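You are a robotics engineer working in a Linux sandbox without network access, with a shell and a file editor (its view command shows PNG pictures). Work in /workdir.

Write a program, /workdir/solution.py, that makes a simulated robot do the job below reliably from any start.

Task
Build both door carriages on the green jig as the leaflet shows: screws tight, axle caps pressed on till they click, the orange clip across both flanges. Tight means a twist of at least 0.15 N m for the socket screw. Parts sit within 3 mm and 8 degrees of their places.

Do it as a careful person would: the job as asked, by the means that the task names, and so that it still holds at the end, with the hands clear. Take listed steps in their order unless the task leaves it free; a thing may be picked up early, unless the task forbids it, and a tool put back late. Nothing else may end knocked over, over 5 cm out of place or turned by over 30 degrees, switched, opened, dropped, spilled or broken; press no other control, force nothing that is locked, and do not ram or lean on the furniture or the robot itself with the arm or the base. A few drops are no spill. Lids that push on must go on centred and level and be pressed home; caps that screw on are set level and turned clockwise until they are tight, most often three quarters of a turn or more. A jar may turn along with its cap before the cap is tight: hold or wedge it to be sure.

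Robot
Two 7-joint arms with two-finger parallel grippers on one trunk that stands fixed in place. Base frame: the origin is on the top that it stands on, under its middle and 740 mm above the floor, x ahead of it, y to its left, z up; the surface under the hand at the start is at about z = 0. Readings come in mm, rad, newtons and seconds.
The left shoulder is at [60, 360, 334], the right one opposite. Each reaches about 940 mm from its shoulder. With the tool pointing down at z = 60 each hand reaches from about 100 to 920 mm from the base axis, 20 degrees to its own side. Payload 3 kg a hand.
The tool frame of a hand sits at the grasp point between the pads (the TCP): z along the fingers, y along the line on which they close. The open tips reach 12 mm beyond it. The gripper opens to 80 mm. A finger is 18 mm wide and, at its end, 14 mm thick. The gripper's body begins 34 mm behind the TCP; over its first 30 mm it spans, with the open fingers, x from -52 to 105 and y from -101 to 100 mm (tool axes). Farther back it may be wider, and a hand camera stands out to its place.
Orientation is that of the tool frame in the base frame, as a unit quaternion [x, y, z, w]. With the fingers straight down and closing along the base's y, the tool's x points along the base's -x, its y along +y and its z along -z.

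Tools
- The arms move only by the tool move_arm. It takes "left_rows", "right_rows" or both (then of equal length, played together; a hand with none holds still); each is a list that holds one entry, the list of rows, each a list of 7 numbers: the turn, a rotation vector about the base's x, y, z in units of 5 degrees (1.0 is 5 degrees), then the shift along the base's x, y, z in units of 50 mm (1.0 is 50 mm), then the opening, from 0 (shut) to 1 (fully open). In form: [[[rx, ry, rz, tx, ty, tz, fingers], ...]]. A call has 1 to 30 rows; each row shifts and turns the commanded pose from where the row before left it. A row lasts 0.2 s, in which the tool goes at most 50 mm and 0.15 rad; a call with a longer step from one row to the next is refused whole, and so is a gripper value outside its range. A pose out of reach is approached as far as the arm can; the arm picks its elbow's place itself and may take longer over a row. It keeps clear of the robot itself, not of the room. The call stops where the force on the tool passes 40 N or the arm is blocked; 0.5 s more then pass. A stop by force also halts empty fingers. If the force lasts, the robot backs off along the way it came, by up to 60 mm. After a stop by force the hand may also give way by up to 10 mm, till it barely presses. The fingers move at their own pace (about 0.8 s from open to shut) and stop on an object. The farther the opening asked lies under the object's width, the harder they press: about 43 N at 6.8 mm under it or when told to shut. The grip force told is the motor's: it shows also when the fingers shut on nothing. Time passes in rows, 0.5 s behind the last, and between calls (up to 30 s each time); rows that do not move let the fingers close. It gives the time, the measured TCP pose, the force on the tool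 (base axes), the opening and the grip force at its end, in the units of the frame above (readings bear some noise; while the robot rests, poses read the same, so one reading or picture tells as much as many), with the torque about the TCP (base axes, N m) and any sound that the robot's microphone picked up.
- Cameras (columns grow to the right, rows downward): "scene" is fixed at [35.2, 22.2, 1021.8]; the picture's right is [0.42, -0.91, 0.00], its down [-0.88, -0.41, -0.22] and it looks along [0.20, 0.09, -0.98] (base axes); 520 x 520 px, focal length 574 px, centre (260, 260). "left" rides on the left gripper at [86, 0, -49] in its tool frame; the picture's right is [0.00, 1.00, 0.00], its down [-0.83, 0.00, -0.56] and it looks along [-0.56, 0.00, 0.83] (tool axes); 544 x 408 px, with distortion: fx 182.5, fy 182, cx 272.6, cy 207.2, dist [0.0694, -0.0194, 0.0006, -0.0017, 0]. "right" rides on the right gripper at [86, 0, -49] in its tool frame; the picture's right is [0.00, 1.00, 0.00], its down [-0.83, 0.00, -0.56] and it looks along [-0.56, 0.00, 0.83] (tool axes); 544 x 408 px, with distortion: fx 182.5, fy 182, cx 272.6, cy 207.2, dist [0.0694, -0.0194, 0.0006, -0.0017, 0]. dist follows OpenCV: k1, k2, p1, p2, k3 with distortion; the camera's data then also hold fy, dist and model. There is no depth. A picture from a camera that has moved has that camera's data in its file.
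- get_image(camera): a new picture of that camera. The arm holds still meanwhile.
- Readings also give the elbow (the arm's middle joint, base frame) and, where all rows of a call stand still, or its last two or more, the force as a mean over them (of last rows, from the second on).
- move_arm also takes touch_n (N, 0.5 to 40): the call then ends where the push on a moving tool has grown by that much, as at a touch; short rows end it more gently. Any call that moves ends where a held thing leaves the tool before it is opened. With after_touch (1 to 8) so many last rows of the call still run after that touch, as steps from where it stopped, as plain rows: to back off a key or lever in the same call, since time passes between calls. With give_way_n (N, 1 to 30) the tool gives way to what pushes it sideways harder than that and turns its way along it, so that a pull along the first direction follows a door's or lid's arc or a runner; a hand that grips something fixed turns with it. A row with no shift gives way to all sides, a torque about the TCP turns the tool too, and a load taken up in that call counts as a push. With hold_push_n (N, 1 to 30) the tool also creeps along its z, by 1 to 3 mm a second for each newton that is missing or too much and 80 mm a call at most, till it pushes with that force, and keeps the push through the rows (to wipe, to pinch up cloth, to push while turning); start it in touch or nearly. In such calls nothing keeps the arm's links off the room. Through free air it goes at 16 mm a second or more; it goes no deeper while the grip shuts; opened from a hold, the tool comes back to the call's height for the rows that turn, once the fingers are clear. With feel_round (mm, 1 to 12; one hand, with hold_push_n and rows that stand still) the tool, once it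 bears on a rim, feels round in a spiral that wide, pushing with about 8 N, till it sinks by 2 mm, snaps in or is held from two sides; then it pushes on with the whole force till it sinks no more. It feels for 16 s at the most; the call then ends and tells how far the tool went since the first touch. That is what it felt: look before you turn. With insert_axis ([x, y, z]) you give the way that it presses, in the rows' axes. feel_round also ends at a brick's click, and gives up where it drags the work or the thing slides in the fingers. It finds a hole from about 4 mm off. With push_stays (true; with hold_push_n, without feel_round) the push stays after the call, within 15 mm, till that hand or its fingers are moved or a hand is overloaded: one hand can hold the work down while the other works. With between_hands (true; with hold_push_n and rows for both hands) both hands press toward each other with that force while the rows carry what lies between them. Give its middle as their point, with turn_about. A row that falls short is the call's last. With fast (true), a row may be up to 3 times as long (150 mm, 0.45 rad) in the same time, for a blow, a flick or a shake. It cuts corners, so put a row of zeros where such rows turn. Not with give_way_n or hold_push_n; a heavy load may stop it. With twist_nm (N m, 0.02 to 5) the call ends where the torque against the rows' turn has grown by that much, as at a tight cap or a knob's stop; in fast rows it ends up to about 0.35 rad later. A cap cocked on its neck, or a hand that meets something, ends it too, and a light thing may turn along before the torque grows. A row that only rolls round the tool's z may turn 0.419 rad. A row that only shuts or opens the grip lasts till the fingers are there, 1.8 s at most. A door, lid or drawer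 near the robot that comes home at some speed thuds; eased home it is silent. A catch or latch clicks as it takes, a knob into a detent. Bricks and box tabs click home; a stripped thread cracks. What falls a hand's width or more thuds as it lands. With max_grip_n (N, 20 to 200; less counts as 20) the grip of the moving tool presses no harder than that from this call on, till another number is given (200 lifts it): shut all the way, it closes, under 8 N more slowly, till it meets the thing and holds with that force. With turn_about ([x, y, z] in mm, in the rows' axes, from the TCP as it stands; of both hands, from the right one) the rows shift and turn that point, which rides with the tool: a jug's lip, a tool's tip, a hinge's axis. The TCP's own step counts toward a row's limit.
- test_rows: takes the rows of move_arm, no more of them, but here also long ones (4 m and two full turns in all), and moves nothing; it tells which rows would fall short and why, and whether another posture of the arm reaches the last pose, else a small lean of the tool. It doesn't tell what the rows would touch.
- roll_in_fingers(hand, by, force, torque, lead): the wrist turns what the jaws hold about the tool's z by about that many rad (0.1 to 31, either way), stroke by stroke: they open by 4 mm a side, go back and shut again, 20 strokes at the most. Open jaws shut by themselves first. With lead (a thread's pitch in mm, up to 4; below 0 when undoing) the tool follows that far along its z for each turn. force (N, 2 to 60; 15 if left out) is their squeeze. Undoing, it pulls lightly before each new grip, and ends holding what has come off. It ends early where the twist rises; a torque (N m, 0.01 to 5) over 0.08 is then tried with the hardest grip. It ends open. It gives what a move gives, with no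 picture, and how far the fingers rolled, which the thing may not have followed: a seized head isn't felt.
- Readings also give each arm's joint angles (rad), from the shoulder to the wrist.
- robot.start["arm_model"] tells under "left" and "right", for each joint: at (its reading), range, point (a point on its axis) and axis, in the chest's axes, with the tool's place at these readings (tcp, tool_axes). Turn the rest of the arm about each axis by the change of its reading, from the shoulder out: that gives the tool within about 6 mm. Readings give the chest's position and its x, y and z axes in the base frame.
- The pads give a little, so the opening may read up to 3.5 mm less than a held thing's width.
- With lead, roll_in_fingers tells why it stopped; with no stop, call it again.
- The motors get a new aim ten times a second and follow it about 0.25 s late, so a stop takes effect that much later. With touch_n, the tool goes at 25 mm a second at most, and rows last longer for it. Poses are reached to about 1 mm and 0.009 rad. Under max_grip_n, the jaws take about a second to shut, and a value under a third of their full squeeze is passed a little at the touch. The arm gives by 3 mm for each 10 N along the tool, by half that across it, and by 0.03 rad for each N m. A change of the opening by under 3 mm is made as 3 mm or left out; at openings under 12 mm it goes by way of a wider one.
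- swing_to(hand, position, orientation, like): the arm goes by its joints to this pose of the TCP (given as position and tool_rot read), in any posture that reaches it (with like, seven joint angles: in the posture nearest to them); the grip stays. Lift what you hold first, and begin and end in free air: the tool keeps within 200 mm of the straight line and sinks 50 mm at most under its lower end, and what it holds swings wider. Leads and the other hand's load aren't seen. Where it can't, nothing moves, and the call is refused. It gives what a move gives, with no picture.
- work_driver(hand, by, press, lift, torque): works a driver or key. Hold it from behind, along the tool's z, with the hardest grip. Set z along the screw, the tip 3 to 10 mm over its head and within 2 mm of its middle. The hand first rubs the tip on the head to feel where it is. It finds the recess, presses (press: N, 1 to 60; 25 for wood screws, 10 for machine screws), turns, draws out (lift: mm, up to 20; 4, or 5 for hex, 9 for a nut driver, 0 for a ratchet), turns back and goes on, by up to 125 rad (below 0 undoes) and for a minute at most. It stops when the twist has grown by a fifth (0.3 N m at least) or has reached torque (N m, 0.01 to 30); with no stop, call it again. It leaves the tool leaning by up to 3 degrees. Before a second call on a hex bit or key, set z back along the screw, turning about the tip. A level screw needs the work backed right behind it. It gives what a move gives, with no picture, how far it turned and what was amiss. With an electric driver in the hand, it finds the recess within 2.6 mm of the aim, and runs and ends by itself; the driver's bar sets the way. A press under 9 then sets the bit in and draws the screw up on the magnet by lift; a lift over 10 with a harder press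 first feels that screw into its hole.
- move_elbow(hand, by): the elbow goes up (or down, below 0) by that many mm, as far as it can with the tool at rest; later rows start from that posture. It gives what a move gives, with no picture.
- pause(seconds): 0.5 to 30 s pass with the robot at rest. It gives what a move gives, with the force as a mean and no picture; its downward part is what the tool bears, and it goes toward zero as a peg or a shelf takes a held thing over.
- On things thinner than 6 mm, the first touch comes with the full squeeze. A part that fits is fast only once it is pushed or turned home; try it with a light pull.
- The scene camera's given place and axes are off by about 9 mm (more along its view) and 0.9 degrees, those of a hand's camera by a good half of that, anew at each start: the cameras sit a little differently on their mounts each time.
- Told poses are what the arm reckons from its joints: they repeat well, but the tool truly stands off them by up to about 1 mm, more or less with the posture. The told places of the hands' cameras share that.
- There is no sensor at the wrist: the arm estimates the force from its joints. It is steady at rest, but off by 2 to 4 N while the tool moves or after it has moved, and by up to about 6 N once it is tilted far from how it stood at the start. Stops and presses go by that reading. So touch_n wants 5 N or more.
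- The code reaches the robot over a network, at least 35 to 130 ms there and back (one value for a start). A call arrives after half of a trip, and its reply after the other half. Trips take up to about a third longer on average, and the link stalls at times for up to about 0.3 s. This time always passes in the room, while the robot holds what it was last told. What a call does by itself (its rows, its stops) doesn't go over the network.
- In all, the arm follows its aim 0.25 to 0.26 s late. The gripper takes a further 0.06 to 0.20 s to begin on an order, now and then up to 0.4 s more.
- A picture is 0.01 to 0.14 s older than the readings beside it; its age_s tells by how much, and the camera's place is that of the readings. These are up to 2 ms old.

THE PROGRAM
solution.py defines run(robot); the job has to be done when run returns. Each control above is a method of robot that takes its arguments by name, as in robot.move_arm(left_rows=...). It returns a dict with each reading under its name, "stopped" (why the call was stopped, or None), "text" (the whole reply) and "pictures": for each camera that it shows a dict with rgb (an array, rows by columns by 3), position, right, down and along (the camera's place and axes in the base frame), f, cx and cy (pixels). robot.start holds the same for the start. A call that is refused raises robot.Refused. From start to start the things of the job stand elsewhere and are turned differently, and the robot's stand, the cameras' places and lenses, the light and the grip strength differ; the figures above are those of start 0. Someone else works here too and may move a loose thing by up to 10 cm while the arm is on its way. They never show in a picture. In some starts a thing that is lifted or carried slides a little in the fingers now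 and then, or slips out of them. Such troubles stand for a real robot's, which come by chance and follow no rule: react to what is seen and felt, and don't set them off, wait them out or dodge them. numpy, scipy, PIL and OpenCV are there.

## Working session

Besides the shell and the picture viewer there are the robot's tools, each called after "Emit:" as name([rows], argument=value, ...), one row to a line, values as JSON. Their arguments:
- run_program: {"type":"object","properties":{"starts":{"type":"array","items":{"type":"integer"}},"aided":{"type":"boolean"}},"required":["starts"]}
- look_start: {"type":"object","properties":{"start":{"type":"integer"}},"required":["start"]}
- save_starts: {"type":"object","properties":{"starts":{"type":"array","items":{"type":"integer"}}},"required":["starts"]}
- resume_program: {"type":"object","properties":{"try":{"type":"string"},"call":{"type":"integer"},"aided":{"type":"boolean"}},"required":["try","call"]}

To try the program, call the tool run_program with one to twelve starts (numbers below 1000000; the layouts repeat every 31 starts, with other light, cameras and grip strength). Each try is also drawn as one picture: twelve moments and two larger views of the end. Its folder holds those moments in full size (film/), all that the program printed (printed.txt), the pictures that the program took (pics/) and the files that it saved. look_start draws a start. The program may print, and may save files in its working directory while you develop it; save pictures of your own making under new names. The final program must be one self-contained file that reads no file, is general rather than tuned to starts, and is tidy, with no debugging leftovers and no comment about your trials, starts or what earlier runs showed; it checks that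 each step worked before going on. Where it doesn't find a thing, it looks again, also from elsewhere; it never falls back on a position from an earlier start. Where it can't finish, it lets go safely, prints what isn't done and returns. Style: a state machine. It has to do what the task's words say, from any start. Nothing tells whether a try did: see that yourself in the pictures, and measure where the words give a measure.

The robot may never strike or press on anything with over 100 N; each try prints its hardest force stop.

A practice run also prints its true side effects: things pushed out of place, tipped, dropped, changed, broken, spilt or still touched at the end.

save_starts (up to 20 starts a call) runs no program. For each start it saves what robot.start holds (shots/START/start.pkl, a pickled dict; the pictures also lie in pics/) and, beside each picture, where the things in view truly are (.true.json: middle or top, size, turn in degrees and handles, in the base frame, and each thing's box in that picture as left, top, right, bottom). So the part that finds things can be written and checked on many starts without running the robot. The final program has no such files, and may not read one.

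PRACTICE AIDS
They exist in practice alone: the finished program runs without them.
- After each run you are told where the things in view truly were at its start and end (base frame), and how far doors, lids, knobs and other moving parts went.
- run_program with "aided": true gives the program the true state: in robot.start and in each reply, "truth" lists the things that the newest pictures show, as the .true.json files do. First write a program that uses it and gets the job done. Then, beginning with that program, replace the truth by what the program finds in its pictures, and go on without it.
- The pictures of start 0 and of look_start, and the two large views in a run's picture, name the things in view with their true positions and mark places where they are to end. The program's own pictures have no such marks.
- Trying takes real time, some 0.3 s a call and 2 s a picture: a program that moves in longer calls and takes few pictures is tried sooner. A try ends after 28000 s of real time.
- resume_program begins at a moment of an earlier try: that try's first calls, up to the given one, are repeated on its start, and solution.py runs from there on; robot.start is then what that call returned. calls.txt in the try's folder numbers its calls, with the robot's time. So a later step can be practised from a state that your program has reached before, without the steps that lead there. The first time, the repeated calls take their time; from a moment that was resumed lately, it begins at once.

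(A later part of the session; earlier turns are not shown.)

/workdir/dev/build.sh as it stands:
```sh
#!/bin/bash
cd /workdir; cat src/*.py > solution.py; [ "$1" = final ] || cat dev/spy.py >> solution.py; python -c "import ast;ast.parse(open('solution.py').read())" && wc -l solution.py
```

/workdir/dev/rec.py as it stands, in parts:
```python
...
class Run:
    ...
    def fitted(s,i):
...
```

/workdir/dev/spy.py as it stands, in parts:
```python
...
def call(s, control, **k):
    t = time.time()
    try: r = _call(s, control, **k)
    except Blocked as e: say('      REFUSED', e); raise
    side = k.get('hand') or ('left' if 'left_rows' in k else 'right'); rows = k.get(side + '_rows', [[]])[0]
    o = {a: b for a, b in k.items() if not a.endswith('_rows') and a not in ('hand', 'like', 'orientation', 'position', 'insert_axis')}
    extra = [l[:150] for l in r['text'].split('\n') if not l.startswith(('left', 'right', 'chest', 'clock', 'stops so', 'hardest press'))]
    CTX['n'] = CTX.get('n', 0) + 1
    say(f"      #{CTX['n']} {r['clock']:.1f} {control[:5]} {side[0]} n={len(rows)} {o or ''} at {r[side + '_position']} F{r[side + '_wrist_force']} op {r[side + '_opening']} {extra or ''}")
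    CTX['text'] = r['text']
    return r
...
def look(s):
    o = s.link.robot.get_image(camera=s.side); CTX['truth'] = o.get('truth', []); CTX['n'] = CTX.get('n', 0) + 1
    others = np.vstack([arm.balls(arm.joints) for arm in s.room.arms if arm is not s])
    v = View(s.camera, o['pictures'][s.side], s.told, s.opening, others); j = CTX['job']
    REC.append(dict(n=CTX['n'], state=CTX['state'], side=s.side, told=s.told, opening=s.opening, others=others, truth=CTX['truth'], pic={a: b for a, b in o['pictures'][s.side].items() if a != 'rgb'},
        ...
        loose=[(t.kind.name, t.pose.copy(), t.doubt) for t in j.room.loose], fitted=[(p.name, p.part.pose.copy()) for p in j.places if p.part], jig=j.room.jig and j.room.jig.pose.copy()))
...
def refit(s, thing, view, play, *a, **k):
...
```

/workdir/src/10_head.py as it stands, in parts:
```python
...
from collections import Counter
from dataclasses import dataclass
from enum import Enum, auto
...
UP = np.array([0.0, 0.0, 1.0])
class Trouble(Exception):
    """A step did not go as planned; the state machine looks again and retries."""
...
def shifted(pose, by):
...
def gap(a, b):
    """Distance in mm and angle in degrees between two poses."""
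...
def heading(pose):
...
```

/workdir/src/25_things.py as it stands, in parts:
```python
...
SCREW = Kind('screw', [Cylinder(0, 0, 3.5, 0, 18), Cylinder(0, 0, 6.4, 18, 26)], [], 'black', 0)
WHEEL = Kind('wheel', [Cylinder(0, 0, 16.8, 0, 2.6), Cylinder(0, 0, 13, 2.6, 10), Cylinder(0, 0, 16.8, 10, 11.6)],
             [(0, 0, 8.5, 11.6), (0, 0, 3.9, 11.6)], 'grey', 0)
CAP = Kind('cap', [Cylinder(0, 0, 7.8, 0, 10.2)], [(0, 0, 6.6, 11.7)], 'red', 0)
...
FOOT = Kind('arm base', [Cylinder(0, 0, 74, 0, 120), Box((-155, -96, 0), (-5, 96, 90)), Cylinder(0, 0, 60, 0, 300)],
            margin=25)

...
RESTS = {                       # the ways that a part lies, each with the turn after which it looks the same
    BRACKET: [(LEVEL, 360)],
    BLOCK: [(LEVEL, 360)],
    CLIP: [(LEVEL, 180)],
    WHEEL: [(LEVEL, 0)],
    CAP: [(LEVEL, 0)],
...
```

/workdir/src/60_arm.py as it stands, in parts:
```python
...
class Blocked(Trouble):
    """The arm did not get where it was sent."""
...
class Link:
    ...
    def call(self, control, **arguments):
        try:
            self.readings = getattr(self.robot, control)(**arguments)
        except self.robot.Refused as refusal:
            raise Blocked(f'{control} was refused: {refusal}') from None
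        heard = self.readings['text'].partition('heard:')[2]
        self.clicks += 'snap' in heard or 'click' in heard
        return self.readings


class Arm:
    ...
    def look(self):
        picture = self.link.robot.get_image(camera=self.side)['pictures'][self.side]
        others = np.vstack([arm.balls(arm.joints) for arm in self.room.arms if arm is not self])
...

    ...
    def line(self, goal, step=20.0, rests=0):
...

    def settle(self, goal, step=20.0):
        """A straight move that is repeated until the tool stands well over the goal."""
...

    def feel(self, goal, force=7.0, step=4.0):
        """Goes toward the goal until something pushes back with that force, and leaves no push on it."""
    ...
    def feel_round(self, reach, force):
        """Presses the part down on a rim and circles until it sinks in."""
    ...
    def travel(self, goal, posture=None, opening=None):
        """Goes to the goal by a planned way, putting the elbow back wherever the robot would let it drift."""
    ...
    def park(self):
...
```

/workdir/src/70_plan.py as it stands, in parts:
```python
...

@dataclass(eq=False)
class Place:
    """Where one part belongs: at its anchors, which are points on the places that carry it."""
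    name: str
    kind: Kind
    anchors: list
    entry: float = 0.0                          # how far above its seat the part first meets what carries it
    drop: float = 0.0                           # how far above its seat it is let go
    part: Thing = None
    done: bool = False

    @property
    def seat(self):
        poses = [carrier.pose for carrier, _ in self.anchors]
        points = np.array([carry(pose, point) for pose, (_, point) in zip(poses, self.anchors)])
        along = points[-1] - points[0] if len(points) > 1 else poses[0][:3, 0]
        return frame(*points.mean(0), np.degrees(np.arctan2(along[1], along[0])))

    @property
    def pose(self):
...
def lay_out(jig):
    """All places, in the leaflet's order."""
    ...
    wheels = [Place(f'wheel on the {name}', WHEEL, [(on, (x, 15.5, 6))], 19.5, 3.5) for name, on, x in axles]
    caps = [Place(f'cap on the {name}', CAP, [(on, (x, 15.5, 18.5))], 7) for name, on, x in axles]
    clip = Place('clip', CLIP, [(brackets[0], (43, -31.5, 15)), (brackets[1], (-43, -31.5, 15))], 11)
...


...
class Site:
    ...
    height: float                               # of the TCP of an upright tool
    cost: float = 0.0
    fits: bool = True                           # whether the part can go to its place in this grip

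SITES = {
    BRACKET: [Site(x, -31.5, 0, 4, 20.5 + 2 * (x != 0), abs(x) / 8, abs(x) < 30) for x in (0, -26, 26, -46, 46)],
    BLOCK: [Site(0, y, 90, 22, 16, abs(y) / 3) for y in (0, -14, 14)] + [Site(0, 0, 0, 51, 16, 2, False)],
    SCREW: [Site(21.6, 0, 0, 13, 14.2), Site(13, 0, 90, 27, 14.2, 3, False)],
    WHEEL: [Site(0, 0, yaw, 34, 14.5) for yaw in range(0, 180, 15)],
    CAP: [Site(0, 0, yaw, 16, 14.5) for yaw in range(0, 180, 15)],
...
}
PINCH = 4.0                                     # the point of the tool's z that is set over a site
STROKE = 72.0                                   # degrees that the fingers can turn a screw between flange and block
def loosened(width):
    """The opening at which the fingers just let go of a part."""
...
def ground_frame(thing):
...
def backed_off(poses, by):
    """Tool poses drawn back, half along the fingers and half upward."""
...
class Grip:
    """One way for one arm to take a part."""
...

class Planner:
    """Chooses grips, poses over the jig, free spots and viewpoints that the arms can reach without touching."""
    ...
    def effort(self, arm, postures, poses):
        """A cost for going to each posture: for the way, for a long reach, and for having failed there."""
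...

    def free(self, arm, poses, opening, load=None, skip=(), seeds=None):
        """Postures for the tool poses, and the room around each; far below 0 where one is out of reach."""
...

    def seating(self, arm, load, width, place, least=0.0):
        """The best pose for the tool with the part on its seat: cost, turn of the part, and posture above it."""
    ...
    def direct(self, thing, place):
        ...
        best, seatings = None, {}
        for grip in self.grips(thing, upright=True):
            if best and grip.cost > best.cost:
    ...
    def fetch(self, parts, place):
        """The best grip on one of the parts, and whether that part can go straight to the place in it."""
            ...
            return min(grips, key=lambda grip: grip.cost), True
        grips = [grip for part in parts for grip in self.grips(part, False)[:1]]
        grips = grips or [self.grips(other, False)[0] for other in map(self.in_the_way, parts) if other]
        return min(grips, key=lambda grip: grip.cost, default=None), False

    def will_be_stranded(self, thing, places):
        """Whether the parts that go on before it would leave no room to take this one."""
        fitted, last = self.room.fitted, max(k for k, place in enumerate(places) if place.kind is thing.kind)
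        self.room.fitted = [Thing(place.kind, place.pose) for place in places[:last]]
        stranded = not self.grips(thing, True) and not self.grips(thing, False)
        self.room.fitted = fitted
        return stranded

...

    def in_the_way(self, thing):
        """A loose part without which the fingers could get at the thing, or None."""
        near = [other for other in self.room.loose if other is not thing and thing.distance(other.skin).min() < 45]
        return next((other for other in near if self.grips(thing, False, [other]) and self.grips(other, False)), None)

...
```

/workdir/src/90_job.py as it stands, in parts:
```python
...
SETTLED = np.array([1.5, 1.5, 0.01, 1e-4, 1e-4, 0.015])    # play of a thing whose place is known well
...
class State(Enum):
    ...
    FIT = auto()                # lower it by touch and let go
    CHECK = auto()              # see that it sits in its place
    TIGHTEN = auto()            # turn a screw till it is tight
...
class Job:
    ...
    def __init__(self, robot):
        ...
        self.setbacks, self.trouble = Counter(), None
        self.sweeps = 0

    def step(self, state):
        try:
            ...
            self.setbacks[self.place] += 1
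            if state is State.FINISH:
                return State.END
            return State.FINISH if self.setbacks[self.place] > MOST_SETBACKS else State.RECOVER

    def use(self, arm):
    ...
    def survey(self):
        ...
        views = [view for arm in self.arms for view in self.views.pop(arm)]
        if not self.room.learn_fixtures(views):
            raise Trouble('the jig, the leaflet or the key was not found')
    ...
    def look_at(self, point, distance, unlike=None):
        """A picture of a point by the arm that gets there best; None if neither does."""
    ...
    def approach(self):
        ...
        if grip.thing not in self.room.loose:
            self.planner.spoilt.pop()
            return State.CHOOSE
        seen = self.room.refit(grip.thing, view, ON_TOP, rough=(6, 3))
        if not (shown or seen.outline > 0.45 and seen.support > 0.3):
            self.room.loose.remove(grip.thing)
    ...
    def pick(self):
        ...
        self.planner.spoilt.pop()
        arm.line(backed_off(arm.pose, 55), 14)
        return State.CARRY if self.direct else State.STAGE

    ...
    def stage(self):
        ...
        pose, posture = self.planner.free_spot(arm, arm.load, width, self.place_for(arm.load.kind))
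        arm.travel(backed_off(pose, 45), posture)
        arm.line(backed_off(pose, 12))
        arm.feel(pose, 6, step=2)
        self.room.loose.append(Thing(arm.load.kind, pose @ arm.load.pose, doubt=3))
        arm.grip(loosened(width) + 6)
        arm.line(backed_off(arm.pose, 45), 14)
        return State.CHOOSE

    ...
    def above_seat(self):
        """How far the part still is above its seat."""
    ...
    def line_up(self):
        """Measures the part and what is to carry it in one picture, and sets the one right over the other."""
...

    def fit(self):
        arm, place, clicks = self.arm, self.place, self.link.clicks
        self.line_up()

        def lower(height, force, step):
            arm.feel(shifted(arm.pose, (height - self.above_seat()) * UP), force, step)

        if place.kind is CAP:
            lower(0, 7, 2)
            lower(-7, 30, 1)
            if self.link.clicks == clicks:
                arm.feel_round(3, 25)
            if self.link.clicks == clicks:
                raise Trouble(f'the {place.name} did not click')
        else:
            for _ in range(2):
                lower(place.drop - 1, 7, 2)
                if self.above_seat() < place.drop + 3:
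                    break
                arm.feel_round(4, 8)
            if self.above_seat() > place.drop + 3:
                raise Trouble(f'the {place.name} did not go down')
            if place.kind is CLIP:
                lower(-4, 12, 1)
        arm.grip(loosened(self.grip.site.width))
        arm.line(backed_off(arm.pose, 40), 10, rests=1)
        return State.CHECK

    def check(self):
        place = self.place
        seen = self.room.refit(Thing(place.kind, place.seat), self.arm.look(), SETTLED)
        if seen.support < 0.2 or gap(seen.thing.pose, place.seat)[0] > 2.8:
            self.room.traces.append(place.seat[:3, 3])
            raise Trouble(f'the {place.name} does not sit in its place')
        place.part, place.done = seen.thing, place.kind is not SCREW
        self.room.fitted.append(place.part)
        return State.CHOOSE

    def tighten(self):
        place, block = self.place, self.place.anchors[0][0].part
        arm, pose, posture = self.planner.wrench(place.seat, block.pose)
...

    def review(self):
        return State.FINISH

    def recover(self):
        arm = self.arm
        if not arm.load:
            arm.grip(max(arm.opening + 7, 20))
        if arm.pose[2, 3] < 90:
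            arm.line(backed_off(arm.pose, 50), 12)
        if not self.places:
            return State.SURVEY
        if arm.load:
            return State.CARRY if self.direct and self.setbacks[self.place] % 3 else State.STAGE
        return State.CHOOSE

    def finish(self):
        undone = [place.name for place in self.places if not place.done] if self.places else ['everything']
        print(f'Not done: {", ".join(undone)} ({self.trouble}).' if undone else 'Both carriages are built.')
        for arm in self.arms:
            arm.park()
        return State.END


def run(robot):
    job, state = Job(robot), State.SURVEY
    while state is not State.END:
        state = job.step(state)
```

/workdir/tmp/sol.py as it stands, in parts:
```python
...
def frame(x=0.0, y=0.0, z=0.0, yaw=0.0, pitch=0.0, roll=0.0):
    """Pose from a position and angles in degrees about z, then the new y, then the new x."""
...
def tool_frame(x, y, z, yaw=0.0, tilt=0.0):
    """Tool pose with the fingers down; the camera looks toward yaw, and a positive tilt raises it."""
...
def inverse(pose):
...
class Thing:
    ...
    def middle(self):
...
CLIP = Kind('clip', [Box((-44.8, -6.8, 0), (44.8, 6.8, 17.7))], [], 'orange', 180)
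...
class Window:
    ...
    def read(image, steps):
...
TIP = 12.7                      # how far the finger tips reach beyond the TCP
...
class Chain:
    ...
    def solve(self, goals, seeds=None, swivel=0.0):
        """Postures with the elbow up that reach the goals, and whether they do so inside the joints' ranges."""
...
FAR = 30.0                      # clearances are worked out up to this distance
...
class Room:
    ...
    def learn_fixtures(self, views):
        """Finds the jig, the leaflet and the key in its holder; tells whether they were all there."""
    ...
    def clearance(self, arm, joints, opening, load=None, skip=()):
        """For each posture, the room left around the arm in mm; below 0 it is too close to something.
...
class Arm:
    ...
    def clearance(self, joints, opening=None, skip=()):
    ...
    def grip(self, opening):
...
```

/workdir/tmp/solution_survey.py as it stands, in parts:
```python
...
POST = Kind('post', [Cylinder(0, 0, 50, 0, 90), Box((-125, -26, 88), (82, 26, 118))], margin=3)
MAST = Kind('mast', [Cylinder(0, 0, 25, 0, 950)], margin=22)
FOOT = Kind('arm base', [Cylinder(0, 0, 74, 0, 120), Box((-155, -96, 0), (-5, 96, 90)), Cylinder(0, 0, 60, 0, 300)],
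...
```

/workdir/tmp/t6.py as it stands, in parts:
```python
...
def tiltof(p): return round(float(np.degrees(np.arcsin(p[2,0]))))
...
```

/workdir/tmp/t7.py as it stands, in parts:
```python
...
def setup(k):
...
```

View /workdir/tmp/a.png

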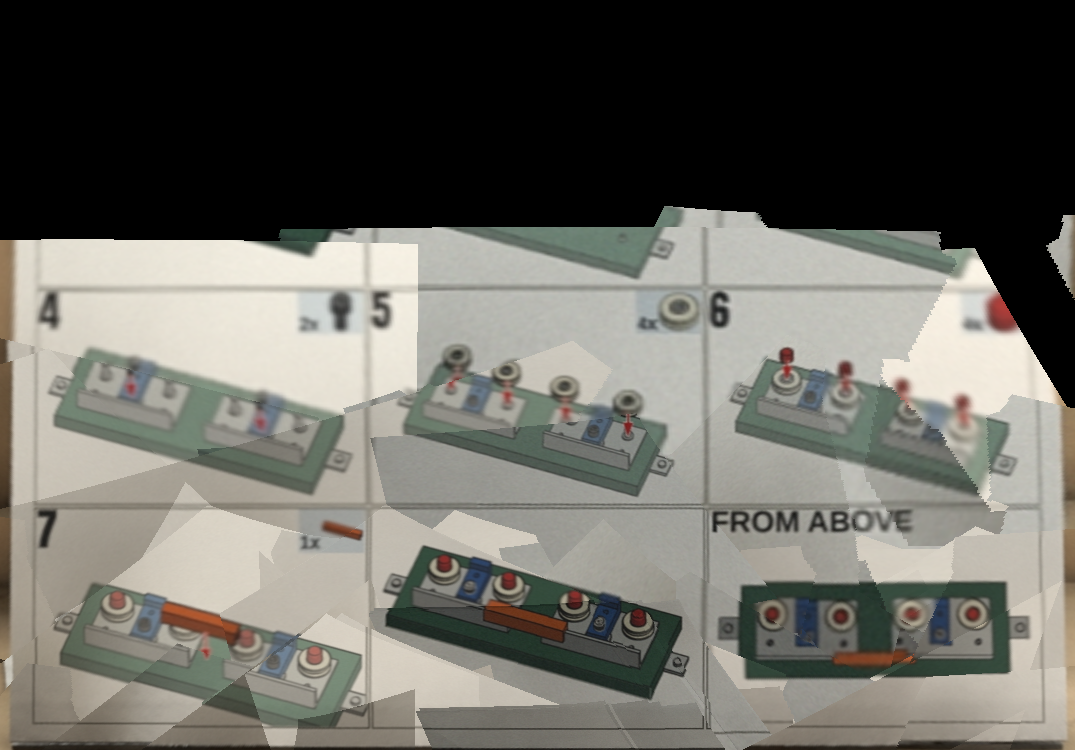

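```bash
cd /workdir; grep -n -B4 "TROUBLE" runs/025_start3/log.txt | sed -E 's/ +/ /g' | cut -c1-260 | head -60; grep "^== " runs/025_start3/log.txt | awk '{print $2}' | sort | uniq -c
```

```text
162- refit block ['STEADY'] moved [0.0, 0.3, -0.3] turn [-0.1, 0.1, 0.0] sup 0.40 out 0.82 shown 0.75 -> [416.5, -459.4, 65.5] -36.2 TRUE d=[0.5, 1.4, 0.5] yaw=-36.0 tilt=0
163- refit block ['SLID'] moved [1.2, 2.0, -2.2] turn [0.5, -0.4, 0.1] sup 0.65 out 0.84 shown 0.76 -> [417.7, -457.7, 63.6] -36.1 TRUE d=[-0.7, -0.3, 2.4] yaw=-36.0 tilt=0
164- #115 204.2 move_ r n=28 at [438.4, -32.4, 252.9] F[-1.6, 0.2, 0.5] op 21.4 
165- #116 206.5 move_ r n=9 at [408.1, -58.1, 62.1] F[-2.1, -1.3, 0.9] op 0.0 ['stopped in row 9 (right hand): the held thing left the tool; the commanded pose is now the measured one']
166: !! TROUBLE the part left the fingers
--
1076- refit wheel ['GRIPPED'] moved [0.0, 0.6, -0.0] turn [-0.0, -0.0, -0.0] sup 0.24 out 0.53 shown 0.76 -> [423.5, 398.0, 5.8] 0.0 TRUE d=[0.5, 1.0, 0.2] yaw=144.0 tilt=0
1077- #708 961.7 move_ l n=4 at [425.0, 397.7, 69.0] F[2.3, 0.9, -1.9] op 32.8 
1078-== CARRY wheel on the left axle of the right bracket #708
1079- #709 965.7 move_ l n=23 at [385.4, 54.8, 69.7] F[1.0, 1.7, -0.4] op 0.0 ['stopped in row 16 (left hand): the held thing left the tool; the commanded pose is now the measured one']
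1080: !! TROUBLE the part left the fingers
--
1101- refit wheel ['GRIPPED'] moved [1.2, -0.5, 0.0] turn [0.0, 0.0, 0.0] sup 0.37 out 0.71 shown 0.76 -> [406.8, 90.0, 5.8] -0.0 TRUE d=[0.2, 1.0, 0.2] yaw=121.0 tilt=0
1102- #722 980.1 move_ l n=4 at [406.5, 90.9, 68.5] F[2.4, -1.0, -1.6] op 32.2 
1103-== CARRY wheel on the left axle of the right bracket #722
1104- #723 982.5 move_ l n=9 at [283.6, -57.9, 72.9] F[1.2, -0.1, 1.3] op 0.0 ['stopped in row 9 (left hand): the held thing left the tool; the commanded pose is now the measured one']
1105: !! TROUBLE the part left the fingers
--
1164-== CARRY wheel on the right axle of the right bracket #756
1165- #757 1028.3 move_ l n=6 at [268.7, 553.2, 91.6] F[2.0, -0.4, -0.9] op 33.0 
1166- #758 1030.8 swing l n=0 at [266.2, 555.1, 94.3] F[3.9, 0.2, -0.9] op 33.0 
1167- #759 1036.2 move_ l n=28 at [474.0, 195.5, 103.9] F[1.1, -0.1, -0.8] op 0.0 ['stopped in row 24 (left hand): the held thing left the tool; the commanded pose is now the measured one']
1168: !! TROUBLE the part left the fingers
--
1279- #821 1113.0 move_ l n=6 {'touch_n': 7} at [283.7, 18.2, 57.6] F[2.0, 1.6, 1.0] op 14.6 ["stopped in row 4 (left hand): the force on the tool changed by as much as was asked; the commanded pose now lies on the row's line, as far along as th"]
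1280- #822 1116.6 move_ l n=15 {'touch_n': 30} at [282.9, 17.8, 48.5] F[-4.0, 3.6, 14.3] op 14.6 
1281- #823 1117.3 move_ l n=1 at [282.5, 18.0, 49.6] F[1.8, 1.3, 2.6] op 14.6 
1282- #824 1123.5 move_ l n=3 {'hold_push_n': 25, 'feel_round': 3} at [281.2, 17.5, 49.4] F[3.9, 1.9, 4.4] op 14.6 ['the left tool went since the first touch: [-1.5, -0.4, 0.4]', 'stopped in row 3 (left hand): it sank and bears again, or is held from two sides
1283: !! TROUBLE the cap on the right axle of the left bracket did not click
--
1301- #833 1131.4 move_ l n=2 at [282.8, 20.2, 59.1] F[0.5, 2.9, -0.8] op 14.6 
1302- #834 1132.7 move_ l n=6 {'touch_n': 7} at [282.8, 20.1, 55.4] F[0.8, 2.3, -0.4] op 14.6 ["stopped in row 4 (left hand): the force on the tool changed by as much as was asked; the commanded pose now lies on the row's line, as far along as th"]
1303- #835 1135.9 move_ l n=14 {'touch_n': 30} at [283.4, 19.8, 53.4] F[0.7, 1.7, -0.8] op 14.6 ["stopped in row 13 (left hand): the force on the tool changed by as much as was asked; the commanded pose now lies on the row's line, as far along as t"]
1304- #836 1147.5 move_ l n=3 {'hold_push_n': 25, 'feel_round': 3} at [282.8, 19.0, 48.4] F[-3.5, 5.1, 18.1] op 14.6 ['the left tool went since the first touch: [-0.5, -1.0, -4.9]', 'stopped in row 3 (left hand): it sank and bears again, or is held from two si
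1305: !! TROUBLE the cap on the right axle of the left bracket did not click
     46 APPROACH
     40 CARRY
     15 CHECK
     54 CHOOSE
      1 FINISH
     17 FIT
     41 PICK
      6 RECOVER
      1 REVIEW
      5 SEARCH
     23 STAGE
      1 SURVEY
      2 TIGHTEN
```

```bash
cd /workdir; cp -r src tmp/src_v1; python - <<'E'
import re
def sub(f,a,b,n=1):
    s=open(f).read(); assert s.count(a)>=1,(f,a); open(f,'w').write(s.replace(a,b) if n==0 else s.replace(a,b,n))
P='src/70_plan.py'
sub(P,"(x, 15.5, 18.5)","(x, 15.5, 19)")
sub(P,'''PINCH = 4.0 ''','''

@dataclass
class Manner:
    """A family of grips that is tried at each site."""
    tilts: tuple
    skews: tuple = (0,)                         # degrees by which the closing fingers may turn the part
    lifts: tuple = (0, 2.5)                     # how far above the site the fingers may stay
    shorts: tuple = (0,)                        # how far short of the site they may stay
    spares: tuple = (15, 7)                     # how much wider than the part they open
    swivels: tuple = (0.0,)                     # how far the elbow is swung aside
    rise: float = 55.0                          # how far back from the grip the way in begins


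FITTING = Manner((0, 11, -11), lifts=(0,))
FITTING_SCREW = Manner((45, 41, 49), lifts=(0,))
PLAIN = Manner((0, 11, -11, 22, -22, 34, 45, 55), skews=(0, 22, -22))
CRAMPED = Manner((-22, 22, 34, 45, 50, 55, 58), (0, 20, -20, 35, -35), (0,), (0, 5, 10), (8,), (0.0, 0.5, -0.5), 35.0)
PINCH = 4.0 ''')
s=open(P).read()
a=s.index("    cost: float\n    posture"); b=s.index("class Planner")
s=s[:a]+'''    rise: float
    cost: float
    posture: np.ndarray = None                  # at the hover

    @property
    def pose(self):
        return ground_frame(self.thing) @ self.local

    @property
    def hover(self):
        return backed_off(self.pose, self.rise)

    @property
    def load(self):
        """The part in the tool frame, once the fingers have closed."""
        site = frame(self.site.x, self.site.y)
        turned = site @ frame(yaw=self.skew) @ inverse(site)
        return Thing(self.thing.kind, inverse(self.local) @ turned @ RESTS[self.thing.kind][0][0])


def ways_to_hold(thing, manner):
    """Sites, tool poses, skews and costs of all grips in that manner."""
    kind, fitting = thing.kind, manner in (FITTING, FITTING_SCREW)
    sites = [site for site in SITES[kind] if site.fits or not fitting]
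    flips = (0,) if manner is FITTING_SCREW else (0, 180)
    skews = (0,) if kind in (WHEEL, CAP) else manner.skews
    lifts = PLAIN.lifts if thing.pose[2, 3] > 8 else manner.lifts
    for site, flip, tilt, skew, lift, short in itertools.product(sites, flips, manner.tilts, skews, lifts, manner.shorts):
        if short > 5 and kind is not WHEEL:
            continue
        lean = np.radians(tilt)
        height = max(site.height, 1.2 + TIP * np.cos(lean) + 9 * abs(np.sin(lean))) + 0.9 * max(tilt - 52, 0) + lift
        back = PINCH * np.sin(lean) + short * np.sign(tilt)
        local = frame(site.x, site.y, height, site.yaw + flip + skew) @ tool_frame(back, 0, 0, 0, tilt)
        ideal = 45 if manner is FITTING_SCREW else 0
        yield site, local, skew, site.cost + abs(tilt - ideal) / 5 + abs(skew) / 3 + 1.5 * lift + short


'''+s[b:]
a=s.index("    def free(self"); b=s.index("    def seating(")
s=s[:a]+'''    def free(self, arm, poses, opening, load=None, skip=(), seeds=None, swivel=0.0):
        """Postures for the tool poses, and the room around each; far below 0 where one is out of reach."""
        postures, fine = arm.chain.solve(poses, seeds, swivel)
        room = np.full(len(poses), -FAR)
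        if fine.any():
            room[fine] = self.room.clearance(arm, postures[fine], opening, load, skip)
        return postures, room

    def grips(self, thing, manner, skip=()):
        """The grips on a part that touch nothing else, the best first."""
        ways, found = list(ways_to_hold(thing, manner)), []
        for arm, spare, swivel in itertools.product(self.room.arms, manner.spares, manner.swivels):
            grips = [Grip(arm, thing, site, local, skew, max(site.width + spare + abs(skew) / 2, 13), manner.rise,
                          cost + 2.5 * (spare < 10) + 4 * abs(swivel)) for site, local, skew, cost in ways]
            for opening in {grip.opening for grip in grips}:
                found += self.sift([grip for grip in grips if grip.opening == opening], skip, swivel)
        return sorted(found, key=lambda grip: grip.cost)

    def any_grips(self, thing, skip=()):
        return self.grips(thing, PLAIN, skip) or self.grips(thing, CRAMPED, skip)

    def sift(self, grips, skip, swivel):
        arm, thing, opening = grips[0].arm, grips[0].thing, grips[0].opening
        poses = np.array([grip.pose for grip in grips])
        low, room = self.free(arm, poses, opening, skip=skip, swivel=swivel)
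        good = np.flatnonzero(room >= 0)
        if not len(good):
            return []
        hovers = backed_off(poses[good], grips[0].rise)
        high, above = self.free(arm, hovers, opening, skip=skip, seeds=low[good], swivel=swivel)
        on_the_way = self.room.clearance(arm, 0.7 * low[good] + 0.3 * high, opening, skip=skip)
        others = [self.room.clearance(arm, low[good], width, skip=[thing, *skip]) for width in (grips[0].site.width, opening)]
        costs = self.effort(arm, high, hovers) + 0.6 * np.maximum(7 - np.min(others, 0), 0)
        for index, posture, cost in zip(good, high, costs):
            grips[index].posture, grips[index].cost = posture, grips[index].cost + cost
        return [grips[index] for index in good[np.min([above - 2, on_the_way, *others], 0) >= 0]]

'''+s[b:]
s=s.replace("for grip in self.grips(thing, upright=True):","for grip in self.grips(thing, FITTING_SCREW if thing.kind is SCREW else FITTING):")
s=s.replace('''        grips = [grip for part in parts for grip in self.grips(part, False)[:1]]
        grips = grips or [self.grips(other, False)[0] for other in map(self.in_the_way, parts) if other]
''','''        grips = [grip for part in parts for grip in self.grips(part, PLAIN)[:1]]
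        grips = grips or [grip for part in parts for grip in self.grips(part, CRAMPED)[:1]]
        grips = grips or [self.any_grips(other)[0] for other in map(self.in_the_way, parts) if other]
''')
s=s.replace("stranded = not self.grips(thing, True) and not self.grips(thing, False)","stranded = not self.grips(thing, FITTING) and not self.grips(thing, PLAIN)")
s=s.replace("self.grips(thing, False, [other]) and self.grips(other, False)","self.any_grips(thing, [other]) and self.any_grips(other)")
open(P,'w').write(s)
sub('src/25_things.py',"margin=25)","margin=22)")
E
cat tmp/t9.py; cat tmp/t6.py
```

```text
exec(open('/workdir/tmp/t7.py').read().split("if __name__")[0])
for k in range(12):
    room,arms,pl,put=setup(k); places=lay_out(room.jig); out=[]
    for t in list(room.loose):
        res=[]
        for full in (0,1):
            n=[p.kind for p in places].index(t.kind); cnt=sum(p.kind is t.kind for p in places)
            room.fitted=[Thing(p.kind,p.seat) for p in places[:n+cnt-1]] if full else []
            g=pl.grips(t,True); h=g or pl.grips(t,False)
            res.append((('D' if g else 'S')+f'{h[0].arm.side[0]}{tiltof(h[0].pose)}/{h[0].cost:.0f}') if h else 'X')
        if res[1][0]!='D' or int(res[1].split('/')[1])>6: out.append(f'{t.kind.name}{t.middle[:2]} {res[0]} {res[1]}')
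    print(k,' | '.join(out),flush=True)
import sys; sys.path.insert(0,'/workdir/dev')
from data import *
S=load(); np.set_printoptions(suppress=True,linewidth=200,precision=0)
from sol import *
def tiltof(p): return round(float(np.degrees(np.arcsin(p[2,0]))))
for k in map(int,sys.argv[1:]) if sys.argv[1:] else range(12):
    st,V,T=calibrated(S,k); t0=time.time()
    class R: start=dict(st)
    link=Link(R); room=Room(); arms=[Arm(link,room,s) for s in ('right','left')]
    room.learn_fixtures(V)
    for v in V: room.observe(v)
    def put(a,q):
        P=a.chain.forward(q[None])[0][0]; link.readings[a.side+'_joint angles']=q; link.readings[a.side+'_position']=P[:3,3]; link.readings[a.side+'_tool_rot']=Rotation.from_matrix(P[:3,:3]).as_quat()
    for a in arms: put(a,a.parking)
    pl=Planner(room); out=[]; t0=time.time()
    def use(a,q):
        for b in arms: put(b,q if b is a else b.parking)
        room.working=a
    for place in lay_out(room.jig):
        txt=place.kind.name[:3]+':'
        for n in range(4):
            parts=[t for t in room.loose if t.kind is place.kind]
            if not parts: txt+='none'; break
            gs=[g for g in (pl.direct(t,place) for t in parts) if g]
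            if gs:
                g=min(gs,key=lambda g:g.cost); use(g.arm,g.posture); room.loose.remove(g.thing)
                c,turn,q=pl.seating(g.arm,g.load,g.site.width,place); use(g.arm,q)
                txt+=f'{g.arm.side[0]}{tiltof(g.pose)}/{g.cost:.0f}'; break
            gs=[g for t in parts for g in pl.grips(t,False)[:1]]
            if not gs:
                o=pl.in_the_way(parts[0]); txt+=f'BLOCKED{parts[0].middle} by {o and o.kind.name} '
                if o is None: break
                gs=pl.grips(o,False)[:1]
            g=min(gs,key=lambda g:g.cost); use(g.arm,g.posture); room.loose.remove(g.thing)
            pl2=place if g.thing.kind is place.kind else [p for p in lay_out(room.jig) if p.kind is g.thing.kind][-1]
            P,q=pl.free_spot(g.arm,g.load,g.site.width,pl2); use(g.arm,q); t=Thing(g.thing.kind,P@g.load.pose); room.loose.append(t)
            txt+=f'[{g.arm.side[0]}{tiltof(g.pose)}s{g.skew}/{g.cost:.0f} {g.thing.middle[:2]}>{t.middle[:2]}]'
        place.part=Thing(place.kind,shifted(place.seat,-4*UP*(place.kind is SCREW))); room.fitted.append(place.part); out.append(txt)
    print(k,round(time.time()-t0),room.jig.middle[:2],' '.join(out),flush=True)
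```

```bash
cd /workdir; python - <<'E'
def sub(f,a,b,n=1):
    s=open(f).read(); assert s.count(a)>=1,(f,a); open(f,'w').write(s.replace(a,b) if n==0 else s.replace(a,b,n))
P='src/70_plan.py'
sub(P,'''        fitted, last = self.room.fitted, max(k for k, place in enumerate(places) if place.kind is thing.kind)
        self.room.fitted = [Thing(place.kind, place.pose) for place in places[:last]]
        stranded = not self.grips(thing, FITTING) and not self.grips(thing, PLAIN)
        self.room.fitted = fitted
''','''        room, now = self.room, (self.room.fitted, self.room.loose)
        before = places[:max(k for k, place in enumerate(places) if place.kind is thing.kind)]
        room.fitted = [Thing(place.kind, place.pose) for place in before]
        room.loose = [other for other in room.loose if other is thing or all(other.kind is not place.kind for place in before)]
        stranded = not self.grips(thing, FITTING) and not self.grips(thing, PLAIN)
        room.fitted, room.loose = now
''')
A='src/60_arm.py'
sub(A,'''        try:
            self.readings = getattr(self.robot, control)(**arguments)
        except self.robot.Refused as refusal:
            raise Blocked(f'{control} was refused: {refusal}') from None
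        heard = self.readings['text'].partition('heard:')[2]
        self.clicks += 'snap' in heard or 'click' in heard
        return self.readings
''','''        try:
            reply = getattr(self.robot, control)(**arguments)
        except self.robot.Refused as refusal:
            raise Blocked(f'{control} was refused: {refusal}') from None
        heard = reply['text'].partition('heard:')[2]
        self.clicks += 'snap' in heard or 'click' in heard
        if control != 'get_image':
            self.readings = reply
        return reply
''')
sub(A,"picture = self.link.robot.get_image(camera=self.side)['pictures'][self.side]","picture = self.link.call('get_image', camera=self.side)['pictures'][self.side]")
sub(A,'''    def settle(self''','''    def withdraw(self, by, step=14.0):
        """Draws the tool back from the work; if the usual way is barred, along the fingers or straight up."""
        start = self.pose
        for goal in backed_off(start, by), start @ frame(z=-by), shifted(start, by * UP):
            with suppress(Blocked):
                return self.line(goal, step, rests=1)
        raise Blocked(f'the {self.side} hand could not draw back')

    def settle(self''')
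sub('src/10_head.py',"from dataclasses","from contextlib import suppress\nfrom dataclasses")
J='src/90_job.py'
sub(J,'''    CHECK = auto() ''','''    PRESS = auto()              # push a cap home that was let go before it clicked
    CHECK = auto() ''')
sub(J,'''        self.sweeps = 0
''','''        self.sweeps = 0
        self.clicks = 0                         # heard before the present part came to its place
''')
sub(J,'''        if not self.room.learn_fixtures(views):''','''        if not self.room.learn_fixtures(views) and (self.room.jig is None or not self.setbacks[None]):''')
sub(J,"        arm.line(backed_off(arm.pose, 55), 14)\n","        arm.withdraw(grip.rise)\n")
sub(J,'''        arm.travel(backed_off(pose, 45), posture)
''','''        self.planner.spoilt.append(pose)
        arm.travel(backed_off(pose, 45), posture)
''')
sub(J,'''        arm.grip(loosened(width) + 6)
        arm.line(backed_off(arm.pose, 45), 14)
''','''        self.planner.spoilt.pop()
        arm.grip(loosened(width) + 6)
        arm.withdraw(45)
''')
s=open(J).read()
a=s.index("    def fit(self)"); b=s.index("    def tighten(")
s=s[:a]+'''    def fit(self):
        arm, place = self.arm, self.place
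        self.clicks = self.link.clicks
        try:
            self.line_up()
            if place.kind is CAP:
                self.snap_on()
            else:
                self.set_down()
            arm.grip(loosened(self.grip.site.width))
        except Dropped:
            arm.grip(loosened(self.grip.site.width))
        arm.withdraw(40, 10)
        return State.CHECK

    def lower(self, height, force, step):
        self.arm.feel(shifted(self.arm.pose, (height - self.above_seat()) * UP), force, step)

    @property
    def clicked(self):
        return self.link.clicks > self.clicks

    def set_down(self):
        place = self.place
        for _ in range(2):
            self.lower(place.drop - 1, 7, 2)
            if self.above_seat() < place.drop + 3:
                break
            self.arm.feel_round(4, 8)
        if self.above_seat() > place.drop + 3:
            raise Trouble(f'the {place.name} did not go down')
        if place.kind is CLIP:
            self.lower(-4, 12, 1)

    def snap_on(self):
        self.lower(0, 7, 2)
        if not self.clicked:
            self.arm.feel_round(4, 25)
        if not self.clicked and self.above_seat() < 3:
            self.lower(-7, 28, 1)
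        if not self.clicked:
            raise Trouble(f'the {self.place.name} did not click')

    def press(self):
        arm, pose, posture = self.planner.thumb(self.place.seat @ frame(z=11.7))
        self.use(arm)
        arm.travel(shifted(pose, 35 * UP), posture, opening=13)
        arm.grip(0)
        arm.settle(shifted(pose, 12 * UP))
        arm.feel(shifted(pose, -8 * UP), 30, 1.5)
        arm.withdraw(40)
        arm.grip(40)
        if not self.clicked:
            self.room.traces.append(self.place.seat[:3, 3])
            raise Trouble(f'the {self.place.name} did not click')
        return State.CHECK

    def seated(self, thing, view):
        """The thing as the view shows it if it sits at that pose, else None."""
        seen = self.room.refit(thing, view, SETTLED)
        return seen.thing if seen.support > 0.2 and gap(seen.thing.pose, thing.pose)[0] < 2.8 else None

    def confirm(self, thing):
        """Like seated, by a look from where the hand is and, if need be, by one from another side."""
        view = self.arm.look()
        found = self.seated(thing, view)
        if not found and (view := self.look_at(thing.middle, 130, view.eye)):
            found = self.seated(thing, view)
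        return found

    def check(self):
        place = self.place
        if place.kind is CAP and not self.clicked and self.confirm(Thing(CAP, shifted(place.seat, 2 * UP))):
            return State.PRESS
        place.part = self.confirm(Thing(place.kind, place.seat)) if place.kind is not CAP or self.clicked else None
        if not place.part:
            self.room.traces.append(place.seat[:3, 3])
            raise Trouble(f'the {place.name} does not sit in its place')
        place.done = place.kind is not SCREW
        self.room.fitted.append(place.part)
        return State.CHOOSE

'''+s[b:]
a=s.index("    def review(self)"); b=s.index("def run(robot)")
s=s[:a]+'''    def review(self):
        doubtful, eyes = self.places, {}
        for carriage in self.places[:2] * 2:
            view = self.look_at(carriage.part.middle, 150, eyes.get(carriage)) if doubtful else None
            if view:
                eyes[carriage] = view.eye
                doubtful = [place for place in doubtful if not self.seated(place.part, view)]
        for place in doubtful:
            place.done = False
        self.trouble = Trouble('not seen in place at the end')
        if not doubtful or any(place.kind not in (CAP, CLIP) for place in doubtful):
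            return State.FINISH
        for place in doubtful:
            self.room.fitted.remove(place.part)
            self.room.traces.append(place.part.middle)
            place.part = None
        raise self.trouble

    def recover(self):
        arm = self.arm
        if not arm.load and arm.order == 0:
            arm.grip(max(arm.opening + 7, 20))
        if arm.pose[2, 3] < 90:
            with suppress(Blocked):
                arm.withdraw(50)
        if not self.places:
            return State.SURVEY
        return State.STAGE if arm.load else State.CHOOSE

    def finish(self):
        undone = [place.name for place in self.places if not place.done] if self.places else ['everything']
        print(f'Not done: {", ".join(undone)} ({self.trouble}).' if undone else 'Both carriages are built.')
        with suppress(Trouble):
            if self.recover() is State.STAGE:
                self.stage()
        for arm in sorted(self.arms, key=lambda arm: arm is not self.arm):
            with suppress(Trouble):
                arm.park()
        return State.END


'''+s[b:]
s=s.replace('''            if state is State.FINISH:
                return State.END
''','')
open(J,'w').write(s)
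sub(P,'''    def in_the_way(self''','''    def thumb(self, top):
        """Arm, tool pose and posture above it, for pressing on a level top with the tips of the shut fingers."""
        poses = np.array([tool_frame(*top[:2, 3], top[2, 3] + TIP, heading(top) + yaw) for yaw in range(0, 360, 45)])
        options = []
        for arm in self.room.arms:
            postures, room = self.free(arm, shifted(poses, 35 * UP), 13)
            room = np.minimum(room, self.free(arm, shifted(poses, 2 * UP), 0, seeds=postures)[1])
            costs = self.effort(arm, postures, poses)
            options += [(costs[index], arm, poses[index], postures[index]) for index in np.flatnonzero(room >= 0)]
        if not options:
            raise Trouble('the cap is out of reach')
        return min(options, key=lambda option: option[0])[1:]

    def in_the_way(self''')
sub('dev/spy.py','''    side = k.get('hand')''','''    if control == 'get_image': CTX['img'] = r; return r
    side = k.get('hand')''')
sub('dev/spy.py',"o = s.link.robot.get_image(camera=s.side)","o = s.link.call('get_image', camera=s.side)")
E
dev/build.sh
cat > tmp/t11.py <<'E'
exec(open('/workdir/tmp/t7.py').read().split("if __name__")[0])
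for k in map(int,sys.argv[1:]) if sys.argv[1:] else range(12):
    room,arms,pl,put=setup(k); places=lay_out(room.jig); out=[]; t0=time.time()
    for t in list(room.loose):
        if pl.will_be_stranded(t,places):
            g,d=pl.fetch([t],[p for p in places if p.kind is t.kind][-1])
            out.append(f'{t.kind.name}{t.middle[:2]} '+(f'{g.thing.kind.name} {d} {g.arm.side} {tiltof(g.pose)} rise {g.rise} {g.cost:.0f}' if g else 'NONE'))
    print(k,round(time.time()-t0),' | '.join(out),flush=True)
E
sed -i 's/^for k in map(int,sys.argv\[1:\]) if sys.argv\[1:\] else range(12):$/for k in map(int,sys.argv[1:]) if sys.argv[1:] else range(12):/' tmp/t11.py; python tmp/t11.py
```

```text
2028 solution.py
0 6 clip[112. -17.] clip False right 45 rise 55.0 20 | wheel[185. 266.] wheel True right -11 rise 55.0 8 | wheel[171. 407.] wheel False left 58 rise 35.0 20
1 4 
2 4 screw[ 421. -421.] screw False right 55 rise 35.0 39
3 3 
4 4 
5 5 cap[ 185. -376.] cap False right 58 rise 35.0 20
6 4 
7 3 
8 3 
9 4 
10 5 
11 5 cap[ 119. -261.] cap False right 58 rise 35.0 26
```

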